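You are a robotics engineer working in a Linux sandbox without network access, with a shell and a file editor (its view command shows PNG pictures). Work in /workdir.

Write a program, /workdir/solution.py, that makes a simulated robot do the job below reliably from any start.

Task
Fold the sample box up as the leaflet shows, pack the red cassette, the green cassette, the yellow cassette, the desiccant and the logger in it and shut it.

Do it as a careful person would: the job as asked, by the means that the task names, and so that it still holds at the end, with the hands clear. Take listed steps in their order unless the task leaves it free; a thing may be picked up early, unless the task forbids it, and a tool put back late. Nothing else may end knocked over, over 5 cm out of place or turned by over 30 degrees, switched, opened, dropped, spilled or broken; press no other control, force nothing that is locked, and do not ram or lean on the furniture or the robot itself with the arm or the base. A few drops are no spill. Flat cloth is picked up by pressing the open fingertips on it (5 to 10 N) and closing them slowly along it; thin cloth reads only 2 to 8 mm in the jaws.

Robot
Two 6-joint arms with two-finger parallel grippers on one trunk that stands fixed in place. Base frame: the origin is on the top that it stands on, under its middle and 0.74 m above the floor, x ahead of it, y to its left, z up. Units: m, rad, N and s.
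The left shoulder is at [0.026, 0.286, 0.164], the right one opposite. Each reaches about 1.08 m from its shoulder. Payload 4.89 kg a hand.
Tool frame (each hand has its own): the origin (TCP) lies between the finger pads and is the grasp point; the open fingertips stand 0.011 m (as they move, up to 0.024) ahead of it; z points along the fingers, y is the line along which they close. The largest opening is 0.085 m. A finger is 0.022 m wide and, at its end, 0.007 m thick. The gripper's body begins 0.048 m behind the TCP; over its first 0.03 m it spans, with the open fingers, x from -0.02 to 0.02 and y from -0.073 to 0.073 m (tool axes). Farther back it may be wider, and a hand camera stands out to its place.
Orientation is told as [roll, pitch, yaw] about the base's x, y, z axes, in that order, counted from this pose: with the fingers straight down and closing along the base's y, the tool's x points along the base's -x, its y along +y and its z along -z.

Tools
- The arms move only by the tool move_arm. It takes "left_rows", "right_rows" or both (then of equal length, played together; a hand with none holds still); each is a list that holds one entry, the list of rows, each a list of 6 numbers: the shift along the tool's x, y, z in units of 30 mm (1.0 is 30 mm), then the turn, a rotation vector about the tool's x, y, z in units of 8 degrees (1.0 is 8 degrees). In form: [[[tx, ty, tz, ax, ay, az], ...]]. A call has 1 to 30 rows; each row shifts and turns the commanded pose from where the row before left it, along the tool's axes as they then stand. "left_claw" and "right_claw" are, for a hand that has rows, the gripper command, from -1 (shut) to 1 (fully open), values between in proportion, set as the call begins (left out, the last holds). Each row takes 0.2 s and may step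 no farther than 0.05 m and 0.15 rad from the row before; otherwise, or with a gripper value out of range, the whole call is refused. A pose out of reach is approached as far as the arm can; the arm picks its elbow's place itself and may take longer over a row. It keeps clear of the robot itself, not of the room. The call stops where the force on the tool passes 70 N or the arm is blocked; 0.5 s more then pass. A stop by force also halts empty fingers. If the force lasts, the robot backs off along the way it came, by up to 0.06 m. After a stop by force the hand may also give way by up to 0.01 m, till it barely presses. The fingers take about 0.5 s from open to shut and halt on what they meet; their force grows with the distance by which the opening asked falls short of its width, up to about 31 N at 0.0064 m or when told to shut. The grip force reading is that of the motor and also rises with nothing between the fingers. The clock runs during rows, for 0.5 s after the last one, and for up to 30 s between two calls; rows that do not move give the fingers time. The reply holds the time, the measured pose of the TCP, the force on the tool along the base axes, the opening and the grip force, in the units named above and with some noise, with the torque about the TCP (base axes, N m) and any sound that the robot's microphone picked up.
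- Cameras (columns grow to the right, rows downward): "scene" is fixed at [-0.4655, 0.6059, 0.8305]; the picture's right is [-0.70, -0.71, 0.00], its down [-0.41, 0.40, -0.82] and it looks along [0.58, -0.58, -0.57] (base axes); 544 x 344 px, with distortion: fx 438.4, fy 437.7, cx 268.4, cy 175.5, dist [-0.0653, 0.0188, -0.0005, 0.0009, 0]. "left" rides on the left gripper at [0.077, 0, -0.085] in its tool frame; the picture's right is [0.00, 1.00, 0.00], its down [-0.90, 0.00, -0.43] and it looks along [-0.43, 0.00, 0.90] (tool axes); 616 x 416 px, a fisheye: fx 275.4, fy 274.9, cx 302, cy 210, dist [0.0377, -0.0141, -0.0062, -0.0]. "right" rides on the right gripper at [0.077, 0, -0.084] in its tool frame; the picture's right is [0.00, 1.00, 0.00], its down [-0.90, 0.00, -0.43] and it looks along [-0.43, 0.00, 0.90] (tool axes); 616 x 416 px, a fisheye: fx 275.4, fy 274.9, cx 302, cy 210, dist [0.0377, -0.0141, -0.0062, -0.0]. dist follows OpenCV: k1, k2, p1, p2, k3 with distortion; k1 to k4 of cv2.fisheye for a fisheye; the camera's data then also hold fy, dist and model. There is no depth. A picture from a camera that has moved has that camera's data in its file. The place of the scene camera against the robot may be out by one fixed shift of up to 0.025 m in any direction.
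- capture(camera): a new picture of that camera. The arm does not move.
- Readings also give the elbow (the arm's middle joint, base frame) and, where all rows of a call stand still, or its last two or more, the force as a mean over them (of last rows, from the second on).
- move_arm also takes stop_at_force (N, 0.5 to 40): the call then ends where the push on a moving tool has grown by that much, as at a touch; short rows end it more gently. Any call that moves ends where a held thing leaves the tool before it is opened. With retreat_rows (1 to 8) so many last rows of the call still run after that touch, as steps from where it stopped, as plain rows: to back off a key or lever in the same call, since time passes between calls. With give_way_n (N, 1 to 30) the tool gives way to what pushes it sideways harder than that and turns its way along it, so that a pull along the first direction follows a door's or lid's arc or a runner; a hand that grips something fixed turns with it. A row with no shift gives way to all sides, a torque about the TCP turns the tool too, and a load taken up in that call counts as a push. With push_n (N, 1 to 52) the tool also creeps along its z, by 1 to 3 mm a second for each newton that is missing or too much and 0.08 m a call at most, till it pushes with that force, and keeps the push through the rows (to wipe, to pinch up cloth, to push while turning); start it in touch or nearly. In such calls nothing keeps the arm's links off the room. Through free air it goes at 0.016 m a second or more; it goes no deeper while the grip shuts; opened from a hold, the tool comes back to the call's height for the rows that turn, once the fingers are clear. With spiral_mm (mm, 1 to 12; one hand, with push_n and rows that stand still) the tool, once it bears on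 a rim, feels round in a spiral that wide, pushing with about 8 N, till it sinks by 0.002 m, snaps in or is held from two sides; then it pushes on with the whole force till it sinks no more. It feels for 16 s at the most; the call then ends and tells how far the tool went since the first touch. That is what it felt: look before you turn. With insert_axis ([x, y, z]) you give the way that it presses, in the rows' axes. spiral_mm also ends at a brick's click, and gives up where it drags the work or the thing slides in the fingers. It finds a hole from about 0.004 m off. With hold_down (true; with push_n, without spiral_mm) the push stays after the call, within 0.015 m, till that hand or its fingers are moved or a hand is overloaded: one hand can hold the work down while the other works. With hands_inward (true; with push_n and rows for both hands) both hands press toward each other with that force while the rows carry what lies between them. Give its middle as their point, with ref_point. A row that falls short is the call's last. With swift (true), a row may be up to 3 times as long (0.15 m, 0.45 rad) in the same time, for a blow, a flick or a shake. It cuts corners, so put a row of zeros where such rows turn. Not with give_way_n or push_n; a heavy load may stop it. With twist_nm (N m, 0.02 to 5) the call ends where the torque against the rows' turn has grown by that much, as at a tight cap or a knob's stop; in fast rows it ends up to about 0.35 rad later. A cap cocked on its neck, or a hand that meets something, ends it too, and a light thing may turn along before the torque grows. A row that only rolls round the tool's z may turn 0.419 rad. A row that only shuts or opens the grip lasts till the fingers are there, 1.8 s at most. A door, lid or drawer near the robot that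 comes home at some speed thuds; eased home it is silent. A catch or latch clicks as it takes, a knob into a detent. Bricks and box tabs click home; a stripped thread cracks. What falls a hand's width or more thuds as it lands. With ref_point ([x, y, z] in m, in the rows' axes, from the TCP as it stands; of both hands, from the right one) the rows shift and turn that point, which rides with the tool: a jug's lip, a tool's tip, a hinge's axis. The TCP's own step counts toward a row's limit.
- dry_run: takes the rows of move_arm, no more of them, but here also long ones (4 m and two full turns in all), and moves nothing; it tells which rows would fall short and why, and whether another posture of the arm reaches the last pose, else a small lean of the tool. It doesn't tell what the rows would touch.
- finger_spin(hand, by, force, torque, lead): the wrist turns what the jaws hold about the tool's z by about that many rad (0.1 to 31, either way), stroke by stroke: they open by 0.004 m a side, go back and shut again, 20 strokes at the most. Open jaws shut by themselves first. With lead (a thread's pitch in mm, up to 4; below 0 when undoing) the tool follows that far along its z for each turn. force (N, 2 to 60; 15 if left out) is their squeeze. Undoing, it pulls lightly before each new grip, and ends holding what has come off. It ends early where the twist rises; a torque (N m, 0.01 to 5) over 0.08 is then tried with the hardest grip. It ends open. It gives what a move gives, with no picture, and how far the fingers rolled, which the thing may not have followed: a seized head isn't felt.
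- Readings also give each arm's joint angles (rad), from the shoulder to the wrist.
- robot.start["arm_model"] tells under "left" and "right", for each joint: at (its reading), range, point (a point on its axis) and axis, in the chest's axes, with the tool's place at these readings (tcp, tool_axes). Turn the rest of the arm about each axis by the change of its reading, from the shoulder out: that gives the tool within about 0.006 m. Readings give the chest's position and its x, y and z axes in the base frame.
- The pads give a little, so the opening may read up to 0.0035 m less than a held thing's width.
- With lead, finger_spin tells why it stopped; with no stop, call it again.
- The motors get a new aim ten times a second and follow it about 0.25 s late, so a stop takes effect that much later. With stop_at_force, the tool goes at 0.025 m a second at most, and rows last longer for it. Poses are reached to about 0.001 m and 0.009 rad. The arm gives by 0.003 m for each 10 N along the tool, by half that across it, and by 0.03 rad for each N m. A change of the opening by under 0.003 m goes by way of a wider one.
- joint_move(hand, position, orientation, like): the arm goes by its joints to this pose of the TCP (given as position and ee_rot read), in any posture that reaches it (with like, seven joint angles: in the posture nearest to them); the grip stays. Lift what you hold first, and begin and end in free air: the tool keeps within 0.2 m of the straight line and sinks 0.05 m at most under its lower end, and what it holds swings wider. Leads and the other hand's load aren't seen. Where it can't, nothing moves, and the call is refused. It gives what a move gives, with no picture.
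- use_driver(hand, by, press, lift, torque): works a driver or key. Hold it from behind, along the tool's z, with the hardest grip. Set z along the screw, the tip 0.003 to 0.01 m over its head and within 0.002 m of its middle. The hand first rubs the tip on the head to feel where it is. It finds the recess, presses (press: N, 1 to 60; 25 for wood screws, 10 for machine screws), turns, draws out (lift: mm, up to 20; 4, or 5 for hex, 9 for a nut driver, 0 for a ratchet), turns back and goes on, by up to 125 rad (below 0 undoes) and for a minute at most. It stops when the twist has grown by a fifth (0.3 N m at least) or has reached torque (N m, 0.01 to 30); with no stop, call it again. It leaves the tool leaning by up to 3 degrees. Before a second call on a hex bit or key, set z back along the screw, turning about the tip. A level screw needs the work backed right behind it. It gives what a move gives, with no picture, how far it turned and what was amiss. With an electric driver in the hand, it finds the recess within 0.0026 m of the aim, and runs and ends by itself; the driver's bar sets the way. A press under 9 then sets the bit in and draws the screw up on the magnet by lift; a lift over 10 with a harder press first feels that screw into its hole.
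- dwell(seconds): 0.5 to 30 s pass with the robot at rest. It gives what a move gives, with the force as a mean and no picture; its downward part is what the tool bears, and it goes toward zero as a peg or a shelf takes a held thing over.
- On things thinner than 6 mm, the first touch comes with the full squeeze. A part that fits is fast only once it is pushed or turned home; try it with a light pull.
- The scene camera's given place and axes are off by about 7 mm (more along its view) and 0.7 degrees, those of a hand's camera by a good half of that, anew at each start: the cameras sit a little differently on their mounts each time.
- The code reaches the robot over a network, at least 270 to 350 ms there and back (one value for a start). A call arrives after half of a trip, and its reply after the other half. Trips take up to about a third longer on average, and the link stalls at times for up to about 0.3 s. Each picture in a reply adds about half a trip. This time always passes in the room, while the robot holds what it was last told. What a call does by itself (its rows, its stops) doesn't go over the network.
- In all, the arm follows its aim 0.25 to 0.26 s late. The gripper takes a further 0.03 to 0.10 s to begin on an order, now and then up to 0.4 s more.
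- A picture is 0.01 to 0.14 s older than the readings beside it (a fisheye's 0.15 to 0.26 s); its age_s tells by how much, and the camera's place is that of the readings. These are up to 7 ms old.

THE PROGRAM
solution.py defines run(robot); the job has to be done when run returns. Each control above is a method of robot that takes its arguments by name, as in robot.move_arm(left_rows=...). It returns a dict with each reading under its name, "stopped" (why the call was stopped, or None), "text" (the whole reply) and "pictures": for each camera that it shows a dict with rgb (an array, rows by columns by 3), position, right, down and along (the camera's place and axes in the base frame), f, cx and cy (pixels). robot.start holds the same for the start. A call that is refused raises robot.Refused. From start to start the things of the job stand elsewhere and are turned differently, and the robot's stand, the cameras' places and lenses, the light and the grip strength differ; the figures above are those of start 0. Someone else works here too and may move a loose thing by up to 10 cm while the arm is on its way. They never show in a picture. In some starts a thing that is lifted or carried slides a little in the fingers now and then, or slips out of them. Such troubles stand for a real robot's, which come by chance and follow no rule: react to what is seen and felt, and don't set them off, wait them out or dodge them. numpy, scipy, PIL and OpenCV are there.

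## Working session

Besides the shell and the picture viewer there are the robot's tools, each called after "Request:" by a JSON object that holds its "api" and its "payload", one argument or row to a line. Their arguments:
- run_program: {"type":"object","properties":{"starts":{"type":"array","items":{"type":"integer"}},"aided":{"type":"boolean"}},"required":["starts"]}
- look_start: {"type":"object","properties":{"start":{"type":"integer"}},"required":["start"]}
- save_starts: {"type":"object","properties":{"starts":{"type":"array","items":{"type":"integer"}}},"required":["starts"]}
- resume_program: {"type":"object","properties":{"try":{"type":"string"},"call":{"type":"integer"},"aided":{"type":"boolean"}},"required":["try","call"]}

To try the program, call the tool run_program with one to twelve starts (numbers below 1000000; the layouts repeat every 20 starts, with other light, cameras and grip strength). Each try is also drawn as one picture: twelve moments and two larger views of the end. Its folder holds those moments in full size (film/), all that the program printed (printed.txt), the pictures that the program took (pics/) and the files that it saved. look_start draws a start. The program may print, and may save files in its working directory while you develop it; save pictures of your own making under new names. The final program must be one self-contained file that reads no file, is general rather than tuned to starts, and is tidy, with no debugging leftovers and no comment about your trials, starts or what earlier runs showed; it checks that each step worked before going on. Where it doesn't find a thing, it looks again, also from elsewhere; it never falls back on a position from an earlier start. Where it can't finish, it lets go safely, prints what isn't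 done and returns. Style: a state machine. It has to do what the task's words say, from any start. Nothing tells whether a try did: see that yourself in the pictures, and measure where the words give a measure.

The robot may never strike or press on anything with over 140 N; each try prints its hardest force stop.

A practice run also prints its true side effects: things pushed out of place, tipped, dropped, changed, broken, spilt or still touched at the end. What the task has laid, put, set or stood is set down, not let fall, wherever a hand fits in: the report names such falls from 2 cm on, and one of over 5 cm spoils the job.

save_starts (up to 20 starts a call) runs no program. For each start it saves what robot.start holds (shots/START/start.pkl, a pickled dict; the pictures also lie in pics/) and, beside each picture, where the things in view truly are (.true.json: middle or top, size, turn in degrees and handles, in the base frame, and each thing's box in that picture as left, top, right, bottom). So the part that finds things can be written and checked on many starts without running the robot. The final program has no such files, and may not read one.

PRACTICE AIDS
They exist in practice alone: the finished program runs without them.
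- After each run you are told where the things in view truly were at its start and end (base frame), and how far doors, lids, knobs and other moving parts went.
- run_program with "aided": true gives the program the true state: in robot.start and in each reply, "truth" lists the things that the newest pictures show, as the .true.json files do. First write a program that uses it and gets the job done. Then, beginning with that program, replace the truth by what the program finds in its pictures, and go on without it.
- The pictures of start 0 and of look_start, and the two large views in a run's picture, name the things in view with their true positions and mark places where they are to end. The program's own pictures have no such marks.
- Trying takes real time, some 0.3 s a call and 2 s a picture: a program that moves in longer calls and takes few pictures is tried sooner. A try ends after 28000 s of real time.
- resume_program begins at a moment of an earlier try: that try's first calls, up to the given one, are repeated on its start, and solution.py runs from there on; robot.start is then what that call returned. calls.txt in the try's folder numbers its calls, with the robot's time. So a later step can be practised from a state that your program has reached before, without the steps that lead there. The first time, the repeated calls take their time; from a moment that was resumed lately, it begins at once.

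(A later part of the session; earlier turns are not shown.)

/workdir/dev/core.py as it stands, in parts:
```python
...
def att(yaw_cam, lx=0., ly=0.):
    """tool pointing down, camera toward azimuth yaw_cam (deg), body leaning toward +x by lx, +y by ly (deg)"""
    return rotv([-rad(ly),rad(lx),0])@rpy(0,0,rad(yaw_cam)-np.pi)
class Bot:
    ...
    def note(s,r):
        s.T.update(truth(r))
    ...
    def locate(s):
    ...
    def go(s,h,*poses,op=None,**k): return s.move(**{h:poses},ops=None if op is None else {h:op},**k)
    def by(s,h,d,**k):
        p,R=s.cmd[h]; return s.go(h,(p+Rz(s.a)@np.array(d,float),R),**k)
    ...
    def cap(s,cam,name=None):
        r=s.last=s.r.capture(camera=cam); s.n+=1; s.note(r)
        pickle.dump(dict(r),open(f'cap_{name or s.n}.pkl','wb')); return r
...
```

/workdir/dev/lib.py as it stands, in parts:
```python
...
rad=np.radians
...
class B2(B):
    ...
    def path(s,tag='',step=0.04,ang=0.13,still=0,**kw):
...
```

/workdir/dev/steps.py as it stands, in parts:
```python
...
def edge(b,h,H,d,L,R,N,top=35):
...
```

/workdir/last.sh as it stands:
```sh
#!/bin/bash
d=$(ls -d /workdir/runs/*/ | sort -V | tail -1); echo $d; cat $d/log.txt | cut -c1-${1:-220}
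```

Request:
{"api": "run_program", "payload": {
  "starts": [11],
  "aided": true
}}

```text
start 11: the program crashed; ended at 181 s after 92 calls; force stops 0; side effects: sample box is still touched; picture: runs/029_start11/film.png
truly, at the start (base frame, m): sample box middle [0.149, -0.244, 0.002], turned -163.0 degrees; red cassette middle [0.44, 0.359, 0.016], turned -123.0 degrees; sample box inside top [0.149, -0.246, 0.003], turned -163.0 degrees; green cassette middle [0.416, 0.028, 0.016], turned -44.0 degrees; yellow cassette middle [0.335, 0.054, 0.016], turned -41.0 degrees; desiccant middle [0.335, 0.224, 0.015], turned 68.0 degrees; logger middle [0.575, 0.084, 0.01], turned 126.0 degrees; leaflet middle [0.48, -0.339, 0.133], turned -89.0 degrees; salt pot middle [0.459, 0.115, 0.03], turned -79.0 degrees; weighing dish middle [0.579, 0.275, 0.012], turned -95.0 degrees; spare beaker middle [0.518, -0.005, 0.048], turned -93.0 degrees; sample box left back ear middle [0.283, -0.32, 0.002], turned to 0.0 degrees (shut 90.0, open 0.0); sample box left side middle [0.251, -0.213, 0.002], turned to 0.0 degrees (shut 90.0, open 0.0); sample box left lid wing middle [0.306, -0.428, 0.002], turned to 0.0 degrees (shut 90.0, open 0.0); sample box left front ear middle [0.218, -0.106, 0.002], turned to -0.0 degrees (shut 90.0, open 0.0); sample box back wall middle [0.182, -0.351, 0.002], turned to -0.0 degrees (shut 90.0, open 0.0)
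truly, at the end (base frame, m): sample box middle [0.167, -0.018, 0.001], turned -180.0 degrees; red cassette middle [0.44, 0.359, 0.016], turned -123.0 degrees; sample box inside top [0.167, -0.02, 0.003], turned -180.0 degrees; green cassette middle [0.416, 0.028, 0.016], turned -44.0 degrees; yellow cassette middle [0.335, 0.054, 0.016], turned -41.0 degrees; desiccant middle [0.335, 0.224, 0.015], turned 68.0 degrees; logger middle [0.575, 0.084, 0.01], turned 126.0 degrees; sample box back wall middle [0.167, -0.13, 0.002], turned to 0.5 degrees (shut 90.0, open 0.0); sample box right back ear middle [0.102, -0.103, 0.035], turned to 88.1 degrees (shut 90.0, open 0.0); sample box left back ear middle [0.233, -0.102, 0.036], turned to 87.7 degrees (shut 90.0, open 0.0); sample box right side middle [0.075, -0.019, 0.025], turned to 66.8 degrees (shut 90.0, open 0.0); sample box left side middle [0.258, -0.018, 0.025], turned to 66.3 degrees (shut 90.0, open 0.0); sample box inner wall middle [0.165, 0.15, 0.002], turned to 0.0 degrees (shut 90.0, open 0.0); sample box right front ear middle [0.102, 0.066, 0.036], turned to 87.9 degrees (shut 90.0, open 0.0); sample box left front ear middle [0.231, 0.066, 0.036], turned to 89.3 degrees (shut 90.0, open 0.0); sample box wall top middle [0.166, 0.122, 0.002], turned to 0.6 degrees (shut 90.0, open 0.0)
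truly, parts that move: sample box left back ear turns from 90 (shut) to 0 (open) degrees: 0 at the start, 0 to 161.8 on the way, 87.7 at the end; sample box left side turns from 90 (shut) to 0 (open) degrees: 0 at the start, 0 to 127.9 on the way, 66.3 at the end; sample box left lid wing turns from 90 (shut) to 0 (open) degrees: 0 at the start, 0 to 0.1 on the way, 0.1 at the end; sample box left front ear turns from 90 (shut) to 0 (open) degrees: -0 at the start, -0 to 163.8 on the way, 89.3 at the end; sample box back wall turns from 90 (shut) to 0 (open) degrees: -0 at the start, -0.2 to 0.5 on the way, 0.5 at the end; sample box lid turns from 90 (shut) to 0 (open) degrees: 0 at the start, -0.2 to 0 on the way, -0.2 at the end; sample box inner wall turns from 90 (shut) to 0 (open) degrees: 0 at the start, 0 to 0 on the way, 0 at the end; sample box wall top turns from 90 (shut) to 0 (open) degrees: -0 at the start, -0 to 0.7 on the way, 0.6 at the end
Traceback (most recent call last):
  File "solution.py", line 26, in run
    b.go('left',b.at('left',[0,0.2,0.12],att(90))); b.cap('left'); b.rep('left')
                                                                   ~~~~~^^^^^^^^
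  File "/workdir/dev/core.py", line 42, in rep
    log(f'#{s.n}',tag,h[0],' '.join(f'{v*1000:.1f}' for v in s.tip(h,off)),'F',*s.force(h).round(1),f"op{r[h+'_opening']*1000:.1f}",ex[:150],'|',angs(r))
                                                             ~~~~~^^^^^^^
  File "/workdir/dev/core.py", line 37, in tip
    p,R=s.pose(h); return Rz(-s.a)@(p+R@(np.array(off,float)+[0,0,tipz(max(0,min(0.085,s.last[h+'_opening'])))])-s.c)
        ~~~~~~^^^
  File "/workdir/dev/core.py", line 15, in pose
    def pose(s,h): return (np.array(s.last[h+'_position']),rpy(*s.last[h+'_ee_rot']))
                                    ~~~~~~^^^^^^^^^^^^^^^
KeyError: 'left_position'
```

```bash
cd /workdir; ./last.sh
```

```text
/workdir/runs/029_start11/
#8 slid l 40.6 108.6 -0.2 F -0.6 -2.7 7.1 op87.5  | B(118,-176,6) 
#16 hold r -35.4 45.0 2.0 F -4.9 -5.6 33.4 op0.1  | B(118,-175,6) 
#21 edge l 131.0 55.1 -0.8 F 8.0 0.9 2.3 op0.0  | B(118,-175,6) 
#22 edge l 131.0 55.2 -0.8 F 12.7 1.0 1.7 op0.0  | B(118,-175,6) 
#23 edge l 130.8 55.2 -0.8 F 16.0 0.8 1.5 op0.0  | B(118,-175,6) 
#24 arc l 119.9 55.3 30.0 F 13.8 4.5 6.0 op0.0  | B(117,-175,6) LS=38
#25 rel l 140.6 55.0 3.1 F 0.8 -0.5 0.0 op0.0  | B(117,-175,6) LS=14
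#26 over l 57.0 53.9 32.4 F 1.8 -1.9 2.6 op0.0  | B(117,-175,6) LS=128
#28 done l 103.2 54.7 90.9 F 0.7 -0.6 0.1 op0.0  | B(117,-174,6) LS=74
#33 pinch l 83.7 49.1 28.2 F 0.1 -0.7 3.9 op2.7  | B(119,-174,6) LS=90
#34 slid l 81.2 50.3 28.2 F 0.2 0.0 0.3 op2.7  | B(160,-178,0) LS=90
#36 let go l 83.0 48.3 92.5 F 0.2 0.4 -0.3 op45.1  | B(160,-178,0) LS=74
#41 hold l 31.5 58.6 4.9 F -4.6 3.4 29.1 op0.0  | B(160,-179,0) LS=74
#45 edge r -131.1 54.7 -0.6 F -10.9 -0.2 10.8 op0.1  | B(160,-179,0) LS=74
#46 edge r -130.7 54.8 -0.6 F -13.8 -1.1 10.3 op0.1  | B(160,-179,0) LS=74
#47 arc r -120.2 54.3 28.2 F -12.1 -1.7 3.5 op0.1  | B(162,-179,0) LS=74 RS=33
#48 rel r -140.4 54.4 1.6 F 0.4 0.4 1.5 op0.1  | B(162,-179,0) LS=74 RS=11
#49 over r -56.4 55.5 30.5 F -1.8 -0.5 3.1 op0.1  | B(163,-179,0) LS=74 RS=128
#51 done r -103.1 54.1 89.4 F -0.3 -0.6 0.2 op0.1  | B(163,-179,0) LS=74 RS=74
#58 pinch l 82.7 48.0 27.4 F -0.4 0.1 2.0 op2.4  | B(163,-179,1) LS=90 RS=74
#59 slid l 82.0 49.9 27.5 F -0.6 -0.6 0.9 op2.4  | B(166,-19,0) LS=90 RS=74
#61 let go l 81.1 48.1 91.1 F -0.8 -0.1 0.3 op44.6  | B(166,-19,0) LS=74 RS=74
#66 hold l 0.0 49.1 4.7 F -4.0 2.5 21.6 op0.1  | B(166,-19,0) LS=74 RS=74
#69 ear r 62.2 -44.5 17.3 F -0.2 0.2 0.7 op0.1  | B(166,-19,0) LBE=162 LS=68 RS=74
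#70 eardone r 42.1 -105.3 89.7 F 0.0 0.8 0.5 op0.1  | B(166,-19,0) LBE=88 LS=66 RS=74
#73 ear r -63.6 -45.6 17.9 F 0.2 -0.1 0.2 op0.1  | B(166,-19,0) LS=66 RBE=163 RS=66
#74 eardone r -43.3 -106.5 88.5 F 0.1 -0.4 0.8 op0.1  | B(166,-19,0) LS=66 RBE=88 RS=66
#81 hold r -1.4 -45.7 4.5 F -4.6 -4.6 36.4 op0.1  | B(166,-19,0) LBE=88 LS=66 RBE=88 RS=66
#84 ear l 64.5 43.7 18.8 F -0.5 -0.3 0.4 op0.1  | B(166,-18,0) LBE=88 LFE=164 LS=66 RBE=88 RS=66
#85 eardone l 43.2 105.0 90.4 F -0.3 0.1 0.8 op0.1  | B(166,-18,0) LBE=88 LFE=89 LS=66 RBE=88 RS=66
#88 ear l -62.4 43.0 18.5 F 0.7 0.1 0.1 op0.1  | B(167,-18,0) LBE=88 LFE=89 LS=66 RBE=88 RFE=162 RS=67
#89 eardone l -41.5 106.0 91.5 F -0.1 0.1 -0.8 op0.1  | B(167,-18,0) LBE=88 LFE=89 LS=66 RBE=88 RFE=88 RS=67
```

```bash
cd /workdir; python3 - <<'E'
s=open('/workdir/dev/core.py').read()
s=s.replace("r=s.last=s.r.capture(camera=cam); s.n+=1; s.note(r)","r=s.r.capture(camera=cam); s.last={**s.last,**r}; s.n+=1; s.note(r)")
open('/workdir/dev/core.py','w').write(s)
E
cat >> dev/steps.py <<'E'
def front(b,h='left'):
    Y0=0.0865; L=0.1045
    at,rep=edge(b,h,(0,Y0),(0,1),L,att(90),9,top=30)
    R=att(0)
    b.go(h,at(L+0.012,0.05),at(L+0.012,0.03,R),at(L+0.012,0.0025,R),step=0.02,still=1); rep('rel')
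    b.cap(h)
    pol=lambda r,t,u0=0,z0=0.0015:(u0+r*np.cos(rad(t)),z0+r*np.sin(rad(t)))
    b.go(h,at(0.09,0.0025,R),*[at(*pol(0.088,t),R) for t in range(10,51,10)],step=0.015); rep('50')
    b.go(h,*[at(*pol(0.088,t),R) for t in range(60,91,10)],step=0.015); rep('90')
    return pol
def roll(b,h='left',op=0.05):
    Y0=0.0865; R=att(0)
    pol=lambda r,t,u0=0,z0=0.0015:(u0+r*np.cos(rad(t)),z0+r*np.sin(rad(t)))
    offA=lambda op:R.T@[0,-(op/2+0.007),0]
    A=lambda u,z,op:b.at(h,[0,Y0+u,z],R,offA(op),op)
    b.go(h,A(0,0.09,op),op=op,still=3); b.rep(h,'open',offA(op))
    for t in (110,130,150,170,180):
        b.go(h,A(*pol(0.04,t,-0.003,0.052),op),step=0.01,still=1); b.rep(h,f'A{t}',offA(op))
    for z in (0.04,0.03,0.022):
        b.go(h,b.at(h,[0,Y0+0.003-op/2,z],R),step=0.005,still=1); b.rep(h,f'down')
    for o in (0.04,0.03,0.02,0.012,0):
        b.go(h,b.at(h,[0,Y0+0.002-max(o,0.01)/2,0.018],R,op=o),op=o,still=2); b.rep(h,f'close')
    b.go(h,b.cmd[h],op=0.04,still=2); b.rep(h,'opened'); b.by(h,[0,0,0.08]); b.rep(h,'up')
E
cat > solution.py <<'E'
import sys; sys.path.insert(0,'/workdir/dev')
from steps import *
def run(robot):
    b=Bot(robot); b.op={'left':0,'right':0}; b.cap('left'); b.locate()
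    front(b); roll(b); b.cap('scene'); b.cap('left')
E
```

```text
(no output)
```

Request:
{"api": "resume_program", "payload": {
  "try": "029_start11",
  "call": 91,
  "aided": true
}}

```text
start 11: the program crashed; ended at 185 s after 4 calls; force stops 1, the hardest at 70 N; side effects: sample box is still touched; picture: runs/030_start11/film.png
truly, at the start (base frame, m): sample box middle [0.149, -0.244, 0.002], turned -163.0 degrees; red cassette middle [0.44, 0.359, 0.016], turned -123.0 degrees; sample box inside top [0.149, -0.246, 0.003], turned -163.0 degrees; green cassette middle [0.416, 0.028, 0.016], turned -44.0 degrees; yellow cassette middle [0.335, 0.054, 0.016], turned -41.0 degrees; desiccant middle [0.335, 0.224, 0.015], turned 68.0 degrees; logger middle [0.575, 0.084, 0.01], turned 126.0 degrees; leaflet middle [0.48, -0.339, 0.133], turned -89.0 degrees; salt pot middle [0.459, 0.115, 0.03], turned -79.0 degrees; weighing dish middle [0.579, 0.275, 0.012], turned -95.0 degrees; spare beaker middle [0.518, -0.005, 0.048], turned -93.0 degrees; sample box left back ear middle [0.283, -0.32, 0.002], turned to 0.0 degrees (shut 90.0, open 0.0); sample box left side middle [0.251, -0.213, 0.002], turned to 0.0 degrees (shut 90.0, open 0.0); sample box left lid wing middle [0.306, -0.428, 0.002], turned to 0.0 degrees (shut 90.0, open 0.0); sample box left front ear middle [0.218, -0.106, 0.002], turned to -0.0 degrees (shut 90.0, open 0.0); sample box back wall middle [0.182, -0.351, 0.002], turned to -0.0 degrees (shut 90.0, open 0.0)
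truly, at the end (base frame, m): sample box middle [0.166, -0.019, 0.002], turned -180.0 degrees; red cassette middle [0.44, 0.359, 0.016], turned -123.0 degrees; sample box inside top [0.166, -0.021, 0.003], turned -180.0 degrees; green cassette middle [0.416, 0.028, 0.016], turned -44.0 degrees; yellow cassette middle [0.335, 0.054, 0.016], turned -41.0 degrees; desiccant middle [0.335, 0.224, 0.015], turned 68.0 degrees; logger middle [0.575, 0.084, 0.01], turned 126.0 degrees; sample box inner wall middle [0.165, 0.149, 0.002], turned to 0.0 degrees (shut 90.0, open 0.0); sample box back wall middle [0.167, -0.131, 0.002], turned to 0.3 degrees (shut 90.0, open 0.0); sample box wall top middle [0.165, 0.121, 0.002], turned to 0.6 degrees (shut 90.0, open 0.0); sample box right back ear middle [0.101, -0.104, 0.036], turned to 88.0 degrees (shut 90.0, open 0.0); sample box left back ear middle [0.233, -0.103, 0.036], turned to 87.6 degrees (shut 90.0, open 0.0); sample box front wall middle [0.166, 0.093, 0.002], turned to 0.3 degrees (shut 90.0, open 0.0); sample box right side middle [0.075, -0.02, 0.025], turned to 66.8 degrees (shut 90.0, open 0.0); sample box left side middle [0.258, -0.018, 0.025], turned to 66.3 degrees (shut 90.0, open 0.0); sample box left front ear middle [0.231, 0.065, 0.036], turned to 89.3 degrees (shut 90.0, open 0.0)
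truly, parts that move: sample box left back ear turns from 90 (shut) to 0 (open) degrees: 0 at the start, 0 to 161.8 on the way, 87.6 at the end; sample box left side turns from 90 (shut) to 0 (open) degrees: 0 at the start, 0 to 127.9 on the way, 66.3 at the end; sample box left lid wing turns from 90 (shut) to 0 (open) degrees: 0 at the start, 0 to 0.1 on the way, 0.1 at the end; sample box left front ear turns from 90 (shut) to 0 (open) degrees: -0 at the start, -0 to 163.8 on the way, 89.3 at the end; sample box back wall turns from 90 (shut) to 0 (open) degrees: -0 at the start, -0.2 to 0.5 on the way, 0.3 at the end; sample box lid turns from 90 (shut) to 0 (open) degrees: 0 at the start, -0.4 to 0 on the way, -0.4 at the end; sample box inner wall turns from 90 (shut) to 0 (open) degrees: 0 at the start, 0 to 0 on the way, 0 at the end; sample box wall top turns from 90 (shut) to 0 (open) degrees: -0 at the start, -0 to 0.7 on the way, 0.6 at the end
Traceback (most recent call last):
  File "solution.py", line 5, in run
    front(b); roll(b); b.cap('scene'); b.cap('left')
    ~~~~~^^^
  File "/workdir/dev/steps.py", line 68, in front
    at,rep=edge(b,h,(0,Y0),(0,1),L,att(90),9,top=30)
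           ~~~~^^^^^^^^^^^^^^^^^^^^^^^^^^^^^^^^^^^^^
  File "/workdir/dev/steps.py", line 40, in edge
    b.go(h,at(L+0.007,-0.002),step=0.002,still=1)
    ~~~~^^^^^^^^^^^^^^^^^^^^^^^^^^^^^^^^^^^^^^^^^
  File "/workdir/dev/core.py", line 74, in go
    def go(s,h,*poses,op=None,**k): return s.move(**{h:poses},ops=None if op is None else {h:op},**k)
                                           ~~~~~~^^^^^^^^^^^^^^^^^^^^^^^^^^^^^^^^^^^^^^^^^^^^^^^^^^^^
  File "/workdir/dev/core.py", line 66, in move
    if r['stopped'] and 'limit' in r['stopped']: s.rep(h,'!!'); raise RuntimeError('force stop')
                                                                ^^^^^^^^^^^^^^^^^^^^^^^^^^^^^^^^
RuntimeError: force stop
```

```bash
cd /workdir; ./last.sh
```

```text
/workdir/runs/030_start11/
#4 !! l 2.0 207.1 -0.0 F 0.1 0.4 0.1 op0.1 stop 5 (left): the force on the tool passed its limit at 70 N (the readings are from after the stop) | B(166,-19,0) LBE=88 LFE=89 LS=66 RFE=88 RS=67
```

```bash
cd /workdir; ls; cat solution.py; cat dev/lib.py dev/core.py dev/steps.py; cat last.sh
```

```text
dev
last.sh
pics
runs
shots
solution.py
start0
v
import sys; sys.path.insert(0,'/workdir/dev')
from steps import *
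def run(robot):
    b=Bot(robot); b.op={'left':0,'right':0}; b.cap('left'); b.locate()
    front(b); roll(b); b.cap('scene'); b.cap('left')
import numpy as np, os, sys, pickle, json
from scipy.spatial.transform import Rotation as Rot
from PIL import Image
import cv2
np.set_printoptions(precision=4,suppress=True,linewidth=160)
R0=np.diag([-1.,1.,-1.])
def rpy(r,p,y): return Rot.from_euler('xyz',[r,p,y]).as_matrix()@R0
def rotv(v): return Rot.from_rotvec(np.array(v,float)).as_matrix()
def unit(v):
    v=np.array(v,float); return v/np.linalg.norm(v)
def frame(z,y):
    z=unit(z); y=np.array(y,float); y=unit(y-z*(y@z)); return np.column_stack([np.cross(y,z),y,z])
class B:
    def __init__(s,robot):
        s.r=robot; s.last=robot.start; s.sync(); s.n=0
    def sync(s,hands=('left','right')):
        if not hasattr(s,'cmd'): s.cmd={}
        for h in hands: s.cmd[h]=s.pose(h)
    def pose(s,h): return (np.array(s.last[h+'_position']),rpy(*s.last[h+'_ee_rot']))
    def rows(s,h,p,R,step=0.04,ang=0.13):
        p0,Ra=s.cmd[h]
        rv=Rot.from_matrix(Ra.T@R).as_rotvec()
        n=int(max(1,np.ceil(np.linalg.norm(p-p0)/step),np.ceil(np.linalg.norm(rv)/ang)))
        out=[];Rc=Ra
        for i in range(n):
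            out.append([float(v) for v in list(Rc.T@(p-p0)/n/0.03)+list(rv/n/np.radians(8))])
            Rc=Rc@rotv(rv/n)
        return out
    def show(s,h,tag=''):
        r=s.last
        extra=[l for l in r['text'].split('\n') if not l.startswith(('t:','left_','right_','chest','left joints allow','right joints allow'))]
        print(tag,h,'t',r['t'],r[h+'_position'],r[h+'_ee_rot'],'F',r[h+'_force'],'op',r[h+'_opening'],'q',r[h+'_joint angles'],r['stopped'],extra)
    def go(s,h,p,R,step=0.04,**k):
        rows=s.rows(h,np.array(p,float),R,step)
        for i in range(0,len(rows),30):
            r=s.r.move_arm(**{h+'_rows':[rows[i:i+30]]},**k)
        s.last=r
        s.cmd[h]=(np.array(p,float),R)
        if r['stopped'] or 'out of reach' in r['text']: s.sync([h])
        s.show(h)
        return r
    def cap(s,cam,name=None):
        r=s.r.capture(camera=cam)
        s.n+=1
        pickle.dump({k:v for k,v in r.items()},open(f'cap_{name or s.n}.pkl','wb'))
        return r
def project(pic,P):
    P=np.atleast_2d(P)-np.array(pic['position'])
    x=P@np.array(pic['right']);y=P@np.array(pic['down']);z=P@np.array(pic['along'])
    d=pic['dist']
    if pic['model']=='fisheye':
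        r=np.hypot(x,y)+1e-12; th=np.arctan2(r,z); t2=th*th
        k=th*(1+t2*(d[0]+t2*(d[1]+t2*(d[2]+t2*d[3]))))/r
        u,v=x*k,y*k
    else:
        a,b=x/z,y/z; r2=a*a+b*b; k=1+r2*(d[0]+r2*(d[1]+r2*d[4]))
        u=a*k+2*d[2]*a*b+d[3]*(r2+2*a*a); v=b*k+d[2]*(r2+2*b*b)+2*d[3]*a*b
    return np.column_stack([u*pic['f']+pic['cx'],v*pic['fy']+pic['cy']])
def ortho(pic,o,ex,ey,W,H,res):
    """picture of the plane through o; columns along ex, rows along ey, centred on o"""
    u,v=np.meshgrid((np.arange(W)-W/2)*res,(np.arange(H)-H/2)*res)
    P=np.array(o)+u.reshape(-1,1)*np.array(ex)+v.reshape(-1,1)*np.array(ey)
    m=project(pic,P).reshape(H,W,2).astype(np.float32)
    return cv2.remap(np.ascontiguousarray(pic['rgb']),m[...,0],m[...,1],cv2.INTER_CUBIC)

def truth(r):
    return {t['name'].replace('sample box ',''):t for t in r.get('truth') or []}
def angs(r):
    T=truth(r); s=''
    if 'sample box' in T: t=T['sample box']; s=f"B({t['centre'][0]*1000:.0f},{t['centre'][1]*1000:.0f},{t['yaw']%360-180:.0f}{',tilt%s'%t['tilt'] if t['tilt'] else ''}) "
    ab=lambda n:''.join(w[0] for w in n.split()).upper() if ' ' in n else n
    return s+' '.join(f"{n}={t['now']}" if False else f"{SHORT.get(n,n)}={t['now']:.0f}" for n,t in sorted(T.items()) if 'now' in t and abs(t['now'])>=0.8)
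SHORT={'left side':'LS','right side':'RS','left front ear':'LFE','right front ear':'RFE','left back ear':'LBE','right back ear':'RBE','front wall':'FW','wall top':'WT','inner wall':'IW','back wall':'BW','lid':'LID','lid flap':'FLAP','left lid wing':'LW','right lid wing':'RW'}
def Rz(a): return rotv([0,0,a])
def Rx(a): return rotv([a,0,0])
def Ry(a): return rotv([0,a,0])
rad=np.radians

def tipz(op):
    """fingertip ahead of the TCP for an opening"""
    y=0.037-(0.085-op)/2
    return 0.011+np.sqrt(0.05745**2-y*y)-0.04395
def claw(op): return float(np.clip(op/0.085*2-1,-1,1))
class B2(B):
    quiet=False
    def show(s,h,tag=''):
        if s.quiet: return
        r=s.last
        extra=[l[:130] for l in r['text'].split('\n') if not l.startswith(('t:','left_','right_','chest','left joints allow','right joints allow','head pan'))]
        ex=' '.join(extra).replace('the force on the tool changed by as much as was asked','TOUCH').split('; the commanded')[0].replace('stopped in row','stop').replace(' (right hand)','').replace(' (left hand)','')
        log(tag,h[0],' '.join(f'{v*1000:.1f}' for v in r[h+'_position']),'F',*r[h+'_force'],f"op{r[h+'_opening']*1000:.1f}",ex,'|',angs(r))
    def path(s,tag='',step=0.04,ang=0.13,still=0,**kw):
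        P={h:kw.pop(h) for h in ('left','right') if h in kw}
        rows={h:[] for h in P}
        n=len(next(iter(P.values())))
        for i in range(n):
            m=1
            for h in P:
                p,R=P[h][i]; p0,Ra=s.cmd[h]
                m=max(m,np.ceil(np.linalg.norm(np.array(p)-p0)/step-1e-6),np.ceil(Rot.from_matrix(Ra.T@R).magnitude()/ang))
            m=int(m)
            for h in P:
                p,R=P[h][i]; p=np.array(p,float); p0,Ra=s.cmd[h]
                rv=Rot.from_matrix(Ra.T@R).as_rotvec()/m; Rc=Ra
                for k in range(m):
                    rows[h].append([float(v) for v in list(Rc.T@(p-p0)/m/0.03)+list(rv/np.radians(8))]); Rc=Rc@rotv(rv)
                s.cmd[h]=(p,R)
        for h in P: rows[h]+=[[0.]*6]*still
        N=len(rows[next(iter(P))])
        for i in range(0,N,30):
            r=s.last=s.r.move_arm(**{h+'_rows':[rows[h][i:i+30]] for h in P},**kw)
            if r['stopped'] or 'out of reach' in r['text'] or 'push_n' in kw:
                s.sync(list(P))
                if r['stopped']: break
        for h in P: s.show(h,tag)
        return r
    def go(s,h,p,R=None,tag='',**k):
        return s.path(tag,**{h:[(p,s.cmd[h][1] if R is None else R)]},**k)
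    def by(s,h,d,tag='',**k):
        return s.go(h,s.cmd[h][0]+np.array(d),None,tag,**k)
    def grip(s,h,op,n=3):
        return s.path('grip',**{h:[s.cmd[h]],h+'_claw':claw(op)},still=n-1)

def log(*a):
    with open('log.txt','a') as f: print(*a,file=f)
def box(r):
    t=truth(r)['sample box']; return np.array(t['centre'][:2]+[0]),rad(t['yaw']+180)
import numpy as np, pickle, cv2
from scipy.spatial.transform import Rotation as Rot
from lib import log, truth, angs, project, ortho, rotv, unit, Rx, Ry, Rz, rad, rpy, tipz, claw, SHORT
HANDS=('left','right')
def att(yaw_cam, lx=0., ly=0.):
    """tool pointing down, camera toward azimuth yaw_cam (deg), body leaning toward +x by lx, +y by ly (deg)"""
    return rotv([-rad(ly),rad(lx),0])@rpy(0,0,rad(yaw_cam)-np.pi)
class Bot:
    strict=True
    def __init__(s,robot):
        s.r=robot; s.last=robot.start; s.cmd={h:s.pose(h) for h in HANDS}; s.op={h:s.last[h+'_opening'] for h in HANDS}
        s.T={}; s.note(s.last); s.n=0; s.c=np.zeros(3); s.a=0.
    def note(s,r):
        s.T.update(truth(r))
    def pose(s,h): return (np.array(s.last[h+'_position']),rpy(*s.last[h+'_ee_rot']))
    def force(s,h): return Rz(-s.a)@np.array(s.last[h+'_force'])
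    def locate(s):
        T=truth(s.last)
        if 'sample box' not in T: log('box not in truth'); return
        t=T['sample box']; a=rad(t['yaw']+180); a=(a+np.pi)%(2*np.pi)-np.pi
        loc={'left side':(0.0815,0),'right side':(-0.0815,0),'front wall':(0,0.0865),'back wall':(0,-0.0865)}
        A=[(0,0)];Bp=[t['centre'][:2]]
        for n,l in loc.items():
            if n in T: A.append(l);Bp.append(T[n]['pivot'][:2])
        A=np.array(A,float);Bp=np.array(Bp)
        if len(A)>=4:
            a0=A-A.mean(0);b0=Bp-Bp.mean(0)
            a2=np.arctan2((a0[:,0]*b0[:,1]-a0[:,1]*b0[:,0]).sum(),(a0*b0).sum()); a=(a+a2)/2
        c=(Bp-A@Rz(a)[:2,:2].T).mean(0)
        s.c=np.array([c[0],c[1],0]); s.a=a
    def at(s,h,P,R,off=(0,0,0),op=None):
        """pose with the fingertip point (plus off, tool axes) at P; box frame"""
        op=s.op[h] if op is None else op
        Rw=Rz(s.a)@R
        return s.c+Rz(s.a)@np.array(P,float)-Rw@(np.array(off,float)+[0,0,tipz(op)]),Rw
    def tip(s,h,off=(0,0,0)):
        p,R=s.pose(h); return Rz(-s.a)@(p+R@(np.array(off,float)+[0,0,tipz(max(0,min(0.085,s.last[h+'_opening'])))])-s.c)
    def rep(s,h,tag='',off=(0,0,0)):
        r=s.last
        ex=' '.join(l for l in r['text'].split('\n') if not l.startswith(('t:','left_','right_','chest','left joints allow','right joints allow','head pan','stops so far')))
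        ex=ex.replace('the force on the tool changed by as much as was asked','TOUCH').split('; the commanded')[0].replace('stopped in row','stop').replace(' hand)',')').replace('out of reach, approached as far as the arm can','REACH')
        log(f'#{s.n}',tag,h[0],' '.join(f'{v*1000:.1f}' for v in s.tip(h,off)),'F',*s.force(h).round(1),f"op{r[h+'_opening']*1000:.1f}",ex[:150],'|',angs(r))
    def move(s,step=0.04,ang=0.13,still=0,ops=None,**kw):
        P={h:list(kw.pop(h)) for h in HANDS if h in kw}
        for h,o in (ops or {}).items(): kw[h+'_claw']=claw(o); s.op[h]=o
        dense={h:[] for h in P}; cur={h:s.cmd[h] for h in P}
        for i in range(len(next(iter(P.values())))):
            m=int(max(max(1,np.ceil(np.linalg.norm(P[h][i][0]-cur[h][0])/step-1e-6),np.ceil(Rot.from_matrix(cur[h][1].T@P[h][i][1]).magnitude()/ang)) for h in P))
            for h in P:
                (p,R),(p0,Ra)=P[h][i],cur[h]; rv=Rot.from_matrix(Ra.T@R).as_rotvec()
                dense[h]+=[(p0+(p-p0)*k/m,Ra@rotv(rv*k/m)) for k in range(1,m+1)]; cur[h]=(p,R)
        for h in P: dense[h]+=[cur[h]]*still
        N=len(dense[h]); i=0
        while i<N:
            rows={}
            for h in P:
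                p0,Ra=s.cmd[h]; rows[h]=[]
                for p,R in dense[h][i:i+30]:
                    row=np.r_[Ra.T@(p-p0)/0.03,Rot.from_matrix(Ra.T@R).as_rotvec()/rad(8)]
                    rows[h].append([float(v) for v in np.round(row,7)]); p0,Ra=p,R
                s.cmd[h]=(p0,Ra)
            r=s.last=s.r.move_arm(**{h+'_rows':[rows[h]] for h in P},**kw); s.n+=1; s.note(r)
            i+=30
            if r['stopped'] or 'out of reach' in r['text']:
                for h in P: s.cmd[h]=s.pose(h)
                if r['stopped'] and 'limit' in r['stopped']: s.rep(h,'!!'); raise RuntimeError('force stop')
                if 'out of reach' in r['text'] and s.strict: s.rep(h,'!!'); raise RuntimeError('reach')
                if r['stopped'] and 'left the tool' in r['stopped']:
                    return s.move(step,ang,still,**{h:[cur[h]] for h in P},**kw)
                if 'stop_at_force' not in kw or not r['stopped']: s.rep(h,'!!')
                return False
            if 'heard' in r['text'] or 'sound' in r['text']: s.rep(h,'sound')
        return True
    def go(s,h,*poses,op=None,**k): return s.move(**{h:poses},ops=None if op is None else {h:op},**k)
    def by(s,h,d,**k):
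        p,R=s.cmd[h]; return s.go(h,(p+Rz(s.a)@np.array(d,float),R),**k)
    def grip(s,h,op,n=4): return s.go(h,s.cmd[h],op=op,still=n)
    def cap(s,cam,name=None):
        r=s.r.capture(camera=cam); s.last={**s.last,**r}; s.n+=1; s.note(r)
        pickle.dump(dict(r),open(f'cap_{name or s.n}.pkl','wb')); return r
    def dwell(s,t):
        s.last=s.r.dwell(seconds=t); s.n+=1; s.note(s.last)
    def can(s,h,*poses):
        p0,Ra=s.cmd[h]; rows=[]
        for p,R in poses:
            rows.append([float(v) for v in np.r_[Ra.T@(p-p0)/0.03,Rot.from_matrix(Ra.T@R).as_rotvec()/rad(8)]]); p0,Ra=p,R
        r=s.r.dry_run(**{h+'_rows':[rows]}); s.n+=1; s.why=r['text']
        return 'short' not in r['text']
from core import *
CAM={'left':90,'right':-90}; SG={'left':1,'right':-1}
OTHER={'left':'right','right':'left'}
def hold(b,h,X,Y,lx=0,ly=None,depth=0.012,z0=0.09):
    R=att(CAM[h],lx,SG[h]*14 if ly is None else ly)
    b.go(h,b.at(h,[X,Y,z0],R,op=0),op=0)
    b.go(h,b.at(h,[X,Y,0.012],R))
    b.go(h,b.at(h,[X,Y,0.005-depth],R),step=0.004,still=2); b.rep(h,'hold')
def unhold(b,h,z=0.09):
    b.by(h,[0,0,0.02],step=0.01); b.by(h,[0,0,z-b.tip(h)[2]])
def slide(b,h,P,R,goals,step=0.012):
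    poses=[]
    for x,y,a1 in goals:
        c0,a0=b.c.copy(),b.a
        for t in np.linspace(0,1,5)[1:]:
            b.c=c0+(np.array([x,y,0])-c0)*t; b.a=a0+(a1-a0)*t; poses.append(b.at(h,P,R))
    b.go(h,*poses,step=step,still=1); b.rep(h,'slid')
def drag(b,h,P,R,*goals,op=0.085,depth=0.006):
    b.go(h,b.at(h,[*P,0.09],R,op=op),op=op)
    b.go(h,b.at(h,[*P,0.012],R))
    z=0.003-depth
    b.go(h,b.at(h,[*P,z],R),step=0.005,still=2)
    slide(b,h,[*P,z],R,goals)
    b.go(h,b.at(h,[*P,0.012],R),step=0.01); b.go(h,b.at(h,[*P,0.09],R)); b.locate()
def carry(b,h,P,R,*goals,z=0.028,op=0.045):
    b.go(h,b.at(h,[*P,0.09],R,op=0),op=op); b.go(h,b.at(h,[*P,z],R,op=0))
    b.grip(h,0); b.rep(h,'pinch')
    slide(b,h,[*P,z],R,goals,0.02)
    b.grip(h,op,3); b.go(h,b.at(h,[*P,0.09],R,op=0)); b.locate(); b.rep(h,'let go')
def corner(R,d):
    """fingertip point (tool axes) that leads when the hand moves along -d"""
    ex=R.T@(-d); dn=R.T@[0,0,-1.]
    sg=lambda v:np.clip(v/0.05,-1,1)
    return np.array([0.011*sg(ex[0]+0*dn[0]) if abs(ex[0])>0.05 else 0.011*sg(dn[0]),0.007*sg(ex[1]) if abs(ex[1])>0.05 else 0.007*sg(dn[1]),0])
def edge(b,h,H,d,L,R,N,top=35):
    H=np.array([*H,0.]); d=np.array([*d,0.])
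    at=lambda u,Z,R=R:b.at(h,H+d*u+[0,0,Z],R,corner(R,d))
    rep=lambda t:b.rep(h,t,corner(Rz(-b.a)@b.cmd[h][1],d))
    b.go(h,at(L+0.007,0.09),op=0); b.go(h,at(L+0.007,0.006))
    b.go(h,at(L+0.007,-0.002),step=0.002,still=1)
    q=L-N/3500
    for i in range(4):
        b.go(h,at(q,-0.002),step=0.003,still=2); rep('edge'); F=b.force(h)@d
        if F>N-2: break
        q-=(N-F)/3500
    b.go(h,*[at(q*np.cos(rad(t)),q*np.sin(rad(t))) for t in range(0,top+1,5)],step=0.01,still=0); rep('arc')
    return at,rep
def panel(b,h,H,d,L,over,az,lx=0,ly=0,az2=None,N=15,wait=0,r=None):
    """H hinge point (X,Y), d outward direction"""
    at,rep=edge(b,h,H,d,L,att(az,lx,ly),N,top=40)
    R=att(az if az2 is None else az2,lx,ly)
    r=r or L-0.011
    b.go(h,at(L+0.008,0.028),at(L+0.008,0.015,R),at(L+0.008,0.0025,R),step=0.015,still=1); rep('rel')
    arc=lambda t:at(r*np.cos(rad(t))+0.0015*np.sin(rad(t)),0.0015+r*np.sin(rad(t))-0.0015*np.cos(rad(t)),R)
    b.go(h,at(L-0.003,0.0025,R),*[arc(t) for t in np.linspace(25,over,int((over-25)/10)+2)],step=0.01,still=2); rep('over')
    if wait: b.dwell(wait)
    b.go(h,*[arc(t) for t in np.linspace(over,100,4)],at(0.015,r+0.005,R),at(0.02,0.09,R),step=0.015); rep('done')
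def ear(b,h,sx,sy,over=170,z=0.018,r=0.042,R=None):
    R=att(CAM[h]) if R is None else R
    def at(t,n=0.011,Z=z):
        e=np.array([-sx*np.sin(rad(t)),sy*np.cos(rad(t)),0]); m=np.array([sx*np.cos(rad(t)),sy*np.sin(rad(t)),0])
        return b.at(h,np.array([sx*0.0815,sy*0.0835,Z])+r*e+n*m,R)
    b.go(h,at(0,0.035,0.09),op=0); b.go(h,at(0,0.035)); 
    b.go(h,*[at(t) for t in np.linspace(0,over,15)],step=0.012,still=5); b.rep(h,'ear')
    b.go(h,*[at(t) for t in np.linspace(over,80,5)],at(80,0.015,0.09),step=0.02); b.rep(h,'eardone')
def front(b,h='left'):
    Y0=0.0865; L=0.1045
    at,rep=edge(b,h,(0,Y0),(0,1),L,att(90),9,top=30)
    R=att(0)
    b.go(h,at(L+0.012,0.05),at(L+0.012,0.03,R),at(L+0.012,0.0025,R),step=0.02,still=1); rep('rel')
    b.cap(h)
    pol=lambda r,t,u0=0,z0=0.0015:(u0+r*np.cos(rad(t)),z0+r*np.sin(rad(t)))
    b.go(h,at(0.09,0.0025,R),*[at(*pol(0.088,t),R) for t in range(10,51,10)],step=0.015); rep('50')
    b.go(h,*[at(*pol(0.088,t),R) for t in range(60,91,10)],step=0.015); rep('90')
    return pol
def roll(b,h='left',op=0.05):
    Y0=0.0865; R=att(0)
    pol=lambda r,t,u0=0,z0=0.0015:(u0+r*np.cos(rad(t)),z0+r*np.sin(rad(t)))
    offA=lambda op:R.T@[0,-(op/2+0.007),0]
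    A=lambda u,z,op:b.at(h,[0,Y0+u,z],R,offA(op),op)
    b.go(h,A(0,0.09,op),op=op,still=3); b.rep(h,'open',offA(op))
    for t in (110,130,150,170,180):
        b.go(h,A(*pol(0.04,t,-0.003,0.052),op),step=0.01,still=1); b.rep(h,f'A{t}',offA(op))
    for z in (0.04,0.03,0.022):
        b.go(h,b.at(h,[0,Y0+0.003-op/2,z],R),step=0.005,still=1); b.rep(h,f'down')
    for o in (0.04,0.03,0.02,0.012,0):
        b.go(h,b.at(h,[0,Y0+0.002-max(o,0.01)/2,0.018],R,op=o),op=o,still=2); b.rep(h,f'close')
    b.go(h,b.cmd[h],op=0.04,still=2); b.rep(h,'opened'); b.by(h,[0,0,0.08]); b.rep(h,'up')
#!/bin/bash
d=$(ls -d /workdir/runs/*/ | sort -V | tail -1); echo $d; cat $d/log.txt | cut -c1-${1:-220}
```

```bash
cd /workdir; cat runs/029_start11/solution.py; ls runs | tail -5; ls runs/029_start11; tail -20 runs/029_start11/calls.txt; cat dev/layouts.py
```

```text
import sys; sys.path.insert(0,'/workdir/dev')
from steps import *
def run(robot):
    b=Bot(robot); b.locate()
    b.go('right',(np.array([0.36,-0.35,0.38]),att(-120)))
    b.go('left',(np.array([0.3,0.0,0.25]),att(110)))
    b.go('left',(np.array([0.17,-0.1,0.2]),att(90))); b.cap('left'); b.locate()
    drag(b,'left',(0.04,0.111),att(90),(0.105,-0.16,0))
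    b.go('left',(np.array([0.27,0.0,0.2]),att(150)),op=0)
    b.go('right',(np.array([0.28,-0.22,0.33]),att(-90)),(np.array([0.15,-0.13,0.2]),att(-90)),op=0)
    hold(b,'right',-0.035,0.045,lx=-6,ly=0); b.cap('right'); b.locate()
    panel(b,'left',(0.0815,0.055),(1,0),0.05,134,180,0,10,90,wait=5)
    unhold(b,'right',0.12); b.locate()
    carry(b,'left',(0.0815,0.05),att(90),(0.16,-0.18,0))
    b.go('right',b.at('right',[-0.14,0.05,0.12],att(-180))); b.cap('left'); b.locate()
    hold(b,'left',0.03,0.06,lx=8); b.locate()
    panel(b,'right',(-0.0815,0.055),(-1,0),0.05,134,-180,0,-4,wait=5)
    unhold(b,'left'); b.go('right',b.at('right',[-0.1,0.05,0.2],att(-90))); b.cap('left'); b.locate()
    carry(b,'left',(0.0815,0.05),att(90),(0.165,-0.02,0))
    b.go('right',(np.array([0.2,-0.18,0.2]),att(-90))); b.cap('right'); b.locate()
    hold(b,'left',0,0.05,depth=0.008); b.locate()
    ear(b,'right',1,-1); ear(b,'right',-1,-1)
    unhold(b,'left'); b.go('left',(np.array([0.2,0.15,0.2]),att(90))); b.cap('left'); b.locate()
    hold(b,'right',0,-0.045)
    ear(b,'left',1,1); ear(b,'left',-1,1); b.cap('scene')
    b.go('left',b.at('left',[0,0.2,0.12],att(90))); b.cap('left'); b.rep('left')
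026_start11
027_start11
028_start11
029_start11
030_start11
calls.txt
cap_17.pkl
cap_38.pkl
cap_4.pkl
cap_55.pkl
cap_63.pkl
cap_78.pkl
cap_90.pkl
cap_92.pkl
film
film.png
log.txt
pics
printed.txt
solution.py
73 146.1 s move_arm
74 148.7 s move_arm
75 149.9 s move_arm
76 151.1 s move_arm
77 152.7 s move_arm
78 152.9 s capture
79 154.3 s move_arm
80 155.5 s move_arm
81 157.7 s move_arm
82 159.3 s move_arm
83 160.5 s move_arm
84 165.5 s move_arm
85 168.3 s move_arm
86 170.1 s move_arm
87 171.3 s move_arm
88 176.3 s move_arm
89 178.9 s move_arm
90 179.1 s capture
91 180.7 s move_arm
92 180.9 s capture
import json,glob,numpy as np,cv2
def load(s):
    T={}
    for f in glob.glob(f'/workdir/shots/{s}/pics/*.true.json'):
        J=json.load(open(f)); J=J if isinstance(J,list) else J.get('things',J)
        for t in J: T[t['name']]=t
    return T
HALF=[(0,0.191),(0.076,0.191),(0.0815,0.137),(0.0835,0.1415),(0.115,0.1415),(0.129,0.125),(0.1315,0.0835),(0.1315,-0.0835),(0.129,-0.125),(0.115,-0.14),(0.0815,-0.14),(0.077,-0.142),(0.117,-0.187),(0.117,-0.277),(0.077,-0.294),(0.072,-0.3),(0.062,-0.34),(0,-0.34)]
OUT=np.array(HALF+[(-x,y) for x,y in HALF[::-1]])
if __name__=='__main__':
    tiles=[]
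    for s in range(20):
        T=load(s); S=400; im=np.full((400,380,3),235,np.uint8)
        px=lambda p:(int((p[0]+0.25)*S),int((0.45-p[1])*S))
        for v in (-.2,0,.2,.4,.6): cv2.line(im,px((v,.45)),px((v,-.55)),(215,215,215)); cv2.line(im,px((-.25,v-.2)),px((.7,v-.2)),(215,215,215))
        for c,r in (((0,0),.05),((.06,.42),.075),((.06,-.42),.075)): cv2.circle(im,px(c),int(r*S),(60,60,60),-1)
        for n,t in T.items():
            if n=='sample box':
                a=np.radians(t['yaw']+180); R=np.array([[np.cos(a),-np.sin(a)],[np.sin(a),np.cos(a)]])
                cv2.polylines(im,[np.array([px(p) for p in OUT@R.T+t['centre'][:2]])],True,(30,90,160),1); cv2.circle(im,px(t['centre']),2,(30,90,160),-1)
            elif n=='leaflet':
                a=np.radians(t['yaw']); R=np.array([[np.cos(a),-np.sin(a)],[np.sin(a),np.cos(a)]])
                Q=np.array([(-1,-1),(1,-1),(1,1),(-1,1)])*np.array(t['size'][:2])/2
                cv2.polylines(im,[np.array([px(p) for p in Q@R.T+t['centre'][:2]])],True,(0,0,0),1)
            elif 'box' not in n and 'size' in t:
                col={'red':(0,0,220),'gre':(0,160,0),'yel':(0,200,220),'des':(0,120,255),'log':(220,80,0)}.get(n[:3])
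                cv2.circle(im,px(t['centre']),int(t['size'][0]/2*S),col or (90,90,90),-1 if col else 1)
        cv2.putText(im,str(s),(5,20),0,.6,(0,0,0),1); im[:,-1]=0; im[-1]=0; tiles.append(im)
    cv2.imwrite('/workdir/v/a.png',np.vstack([np.hstack(tiles[i:i+5]) for i in range(0,20,5)]))
```

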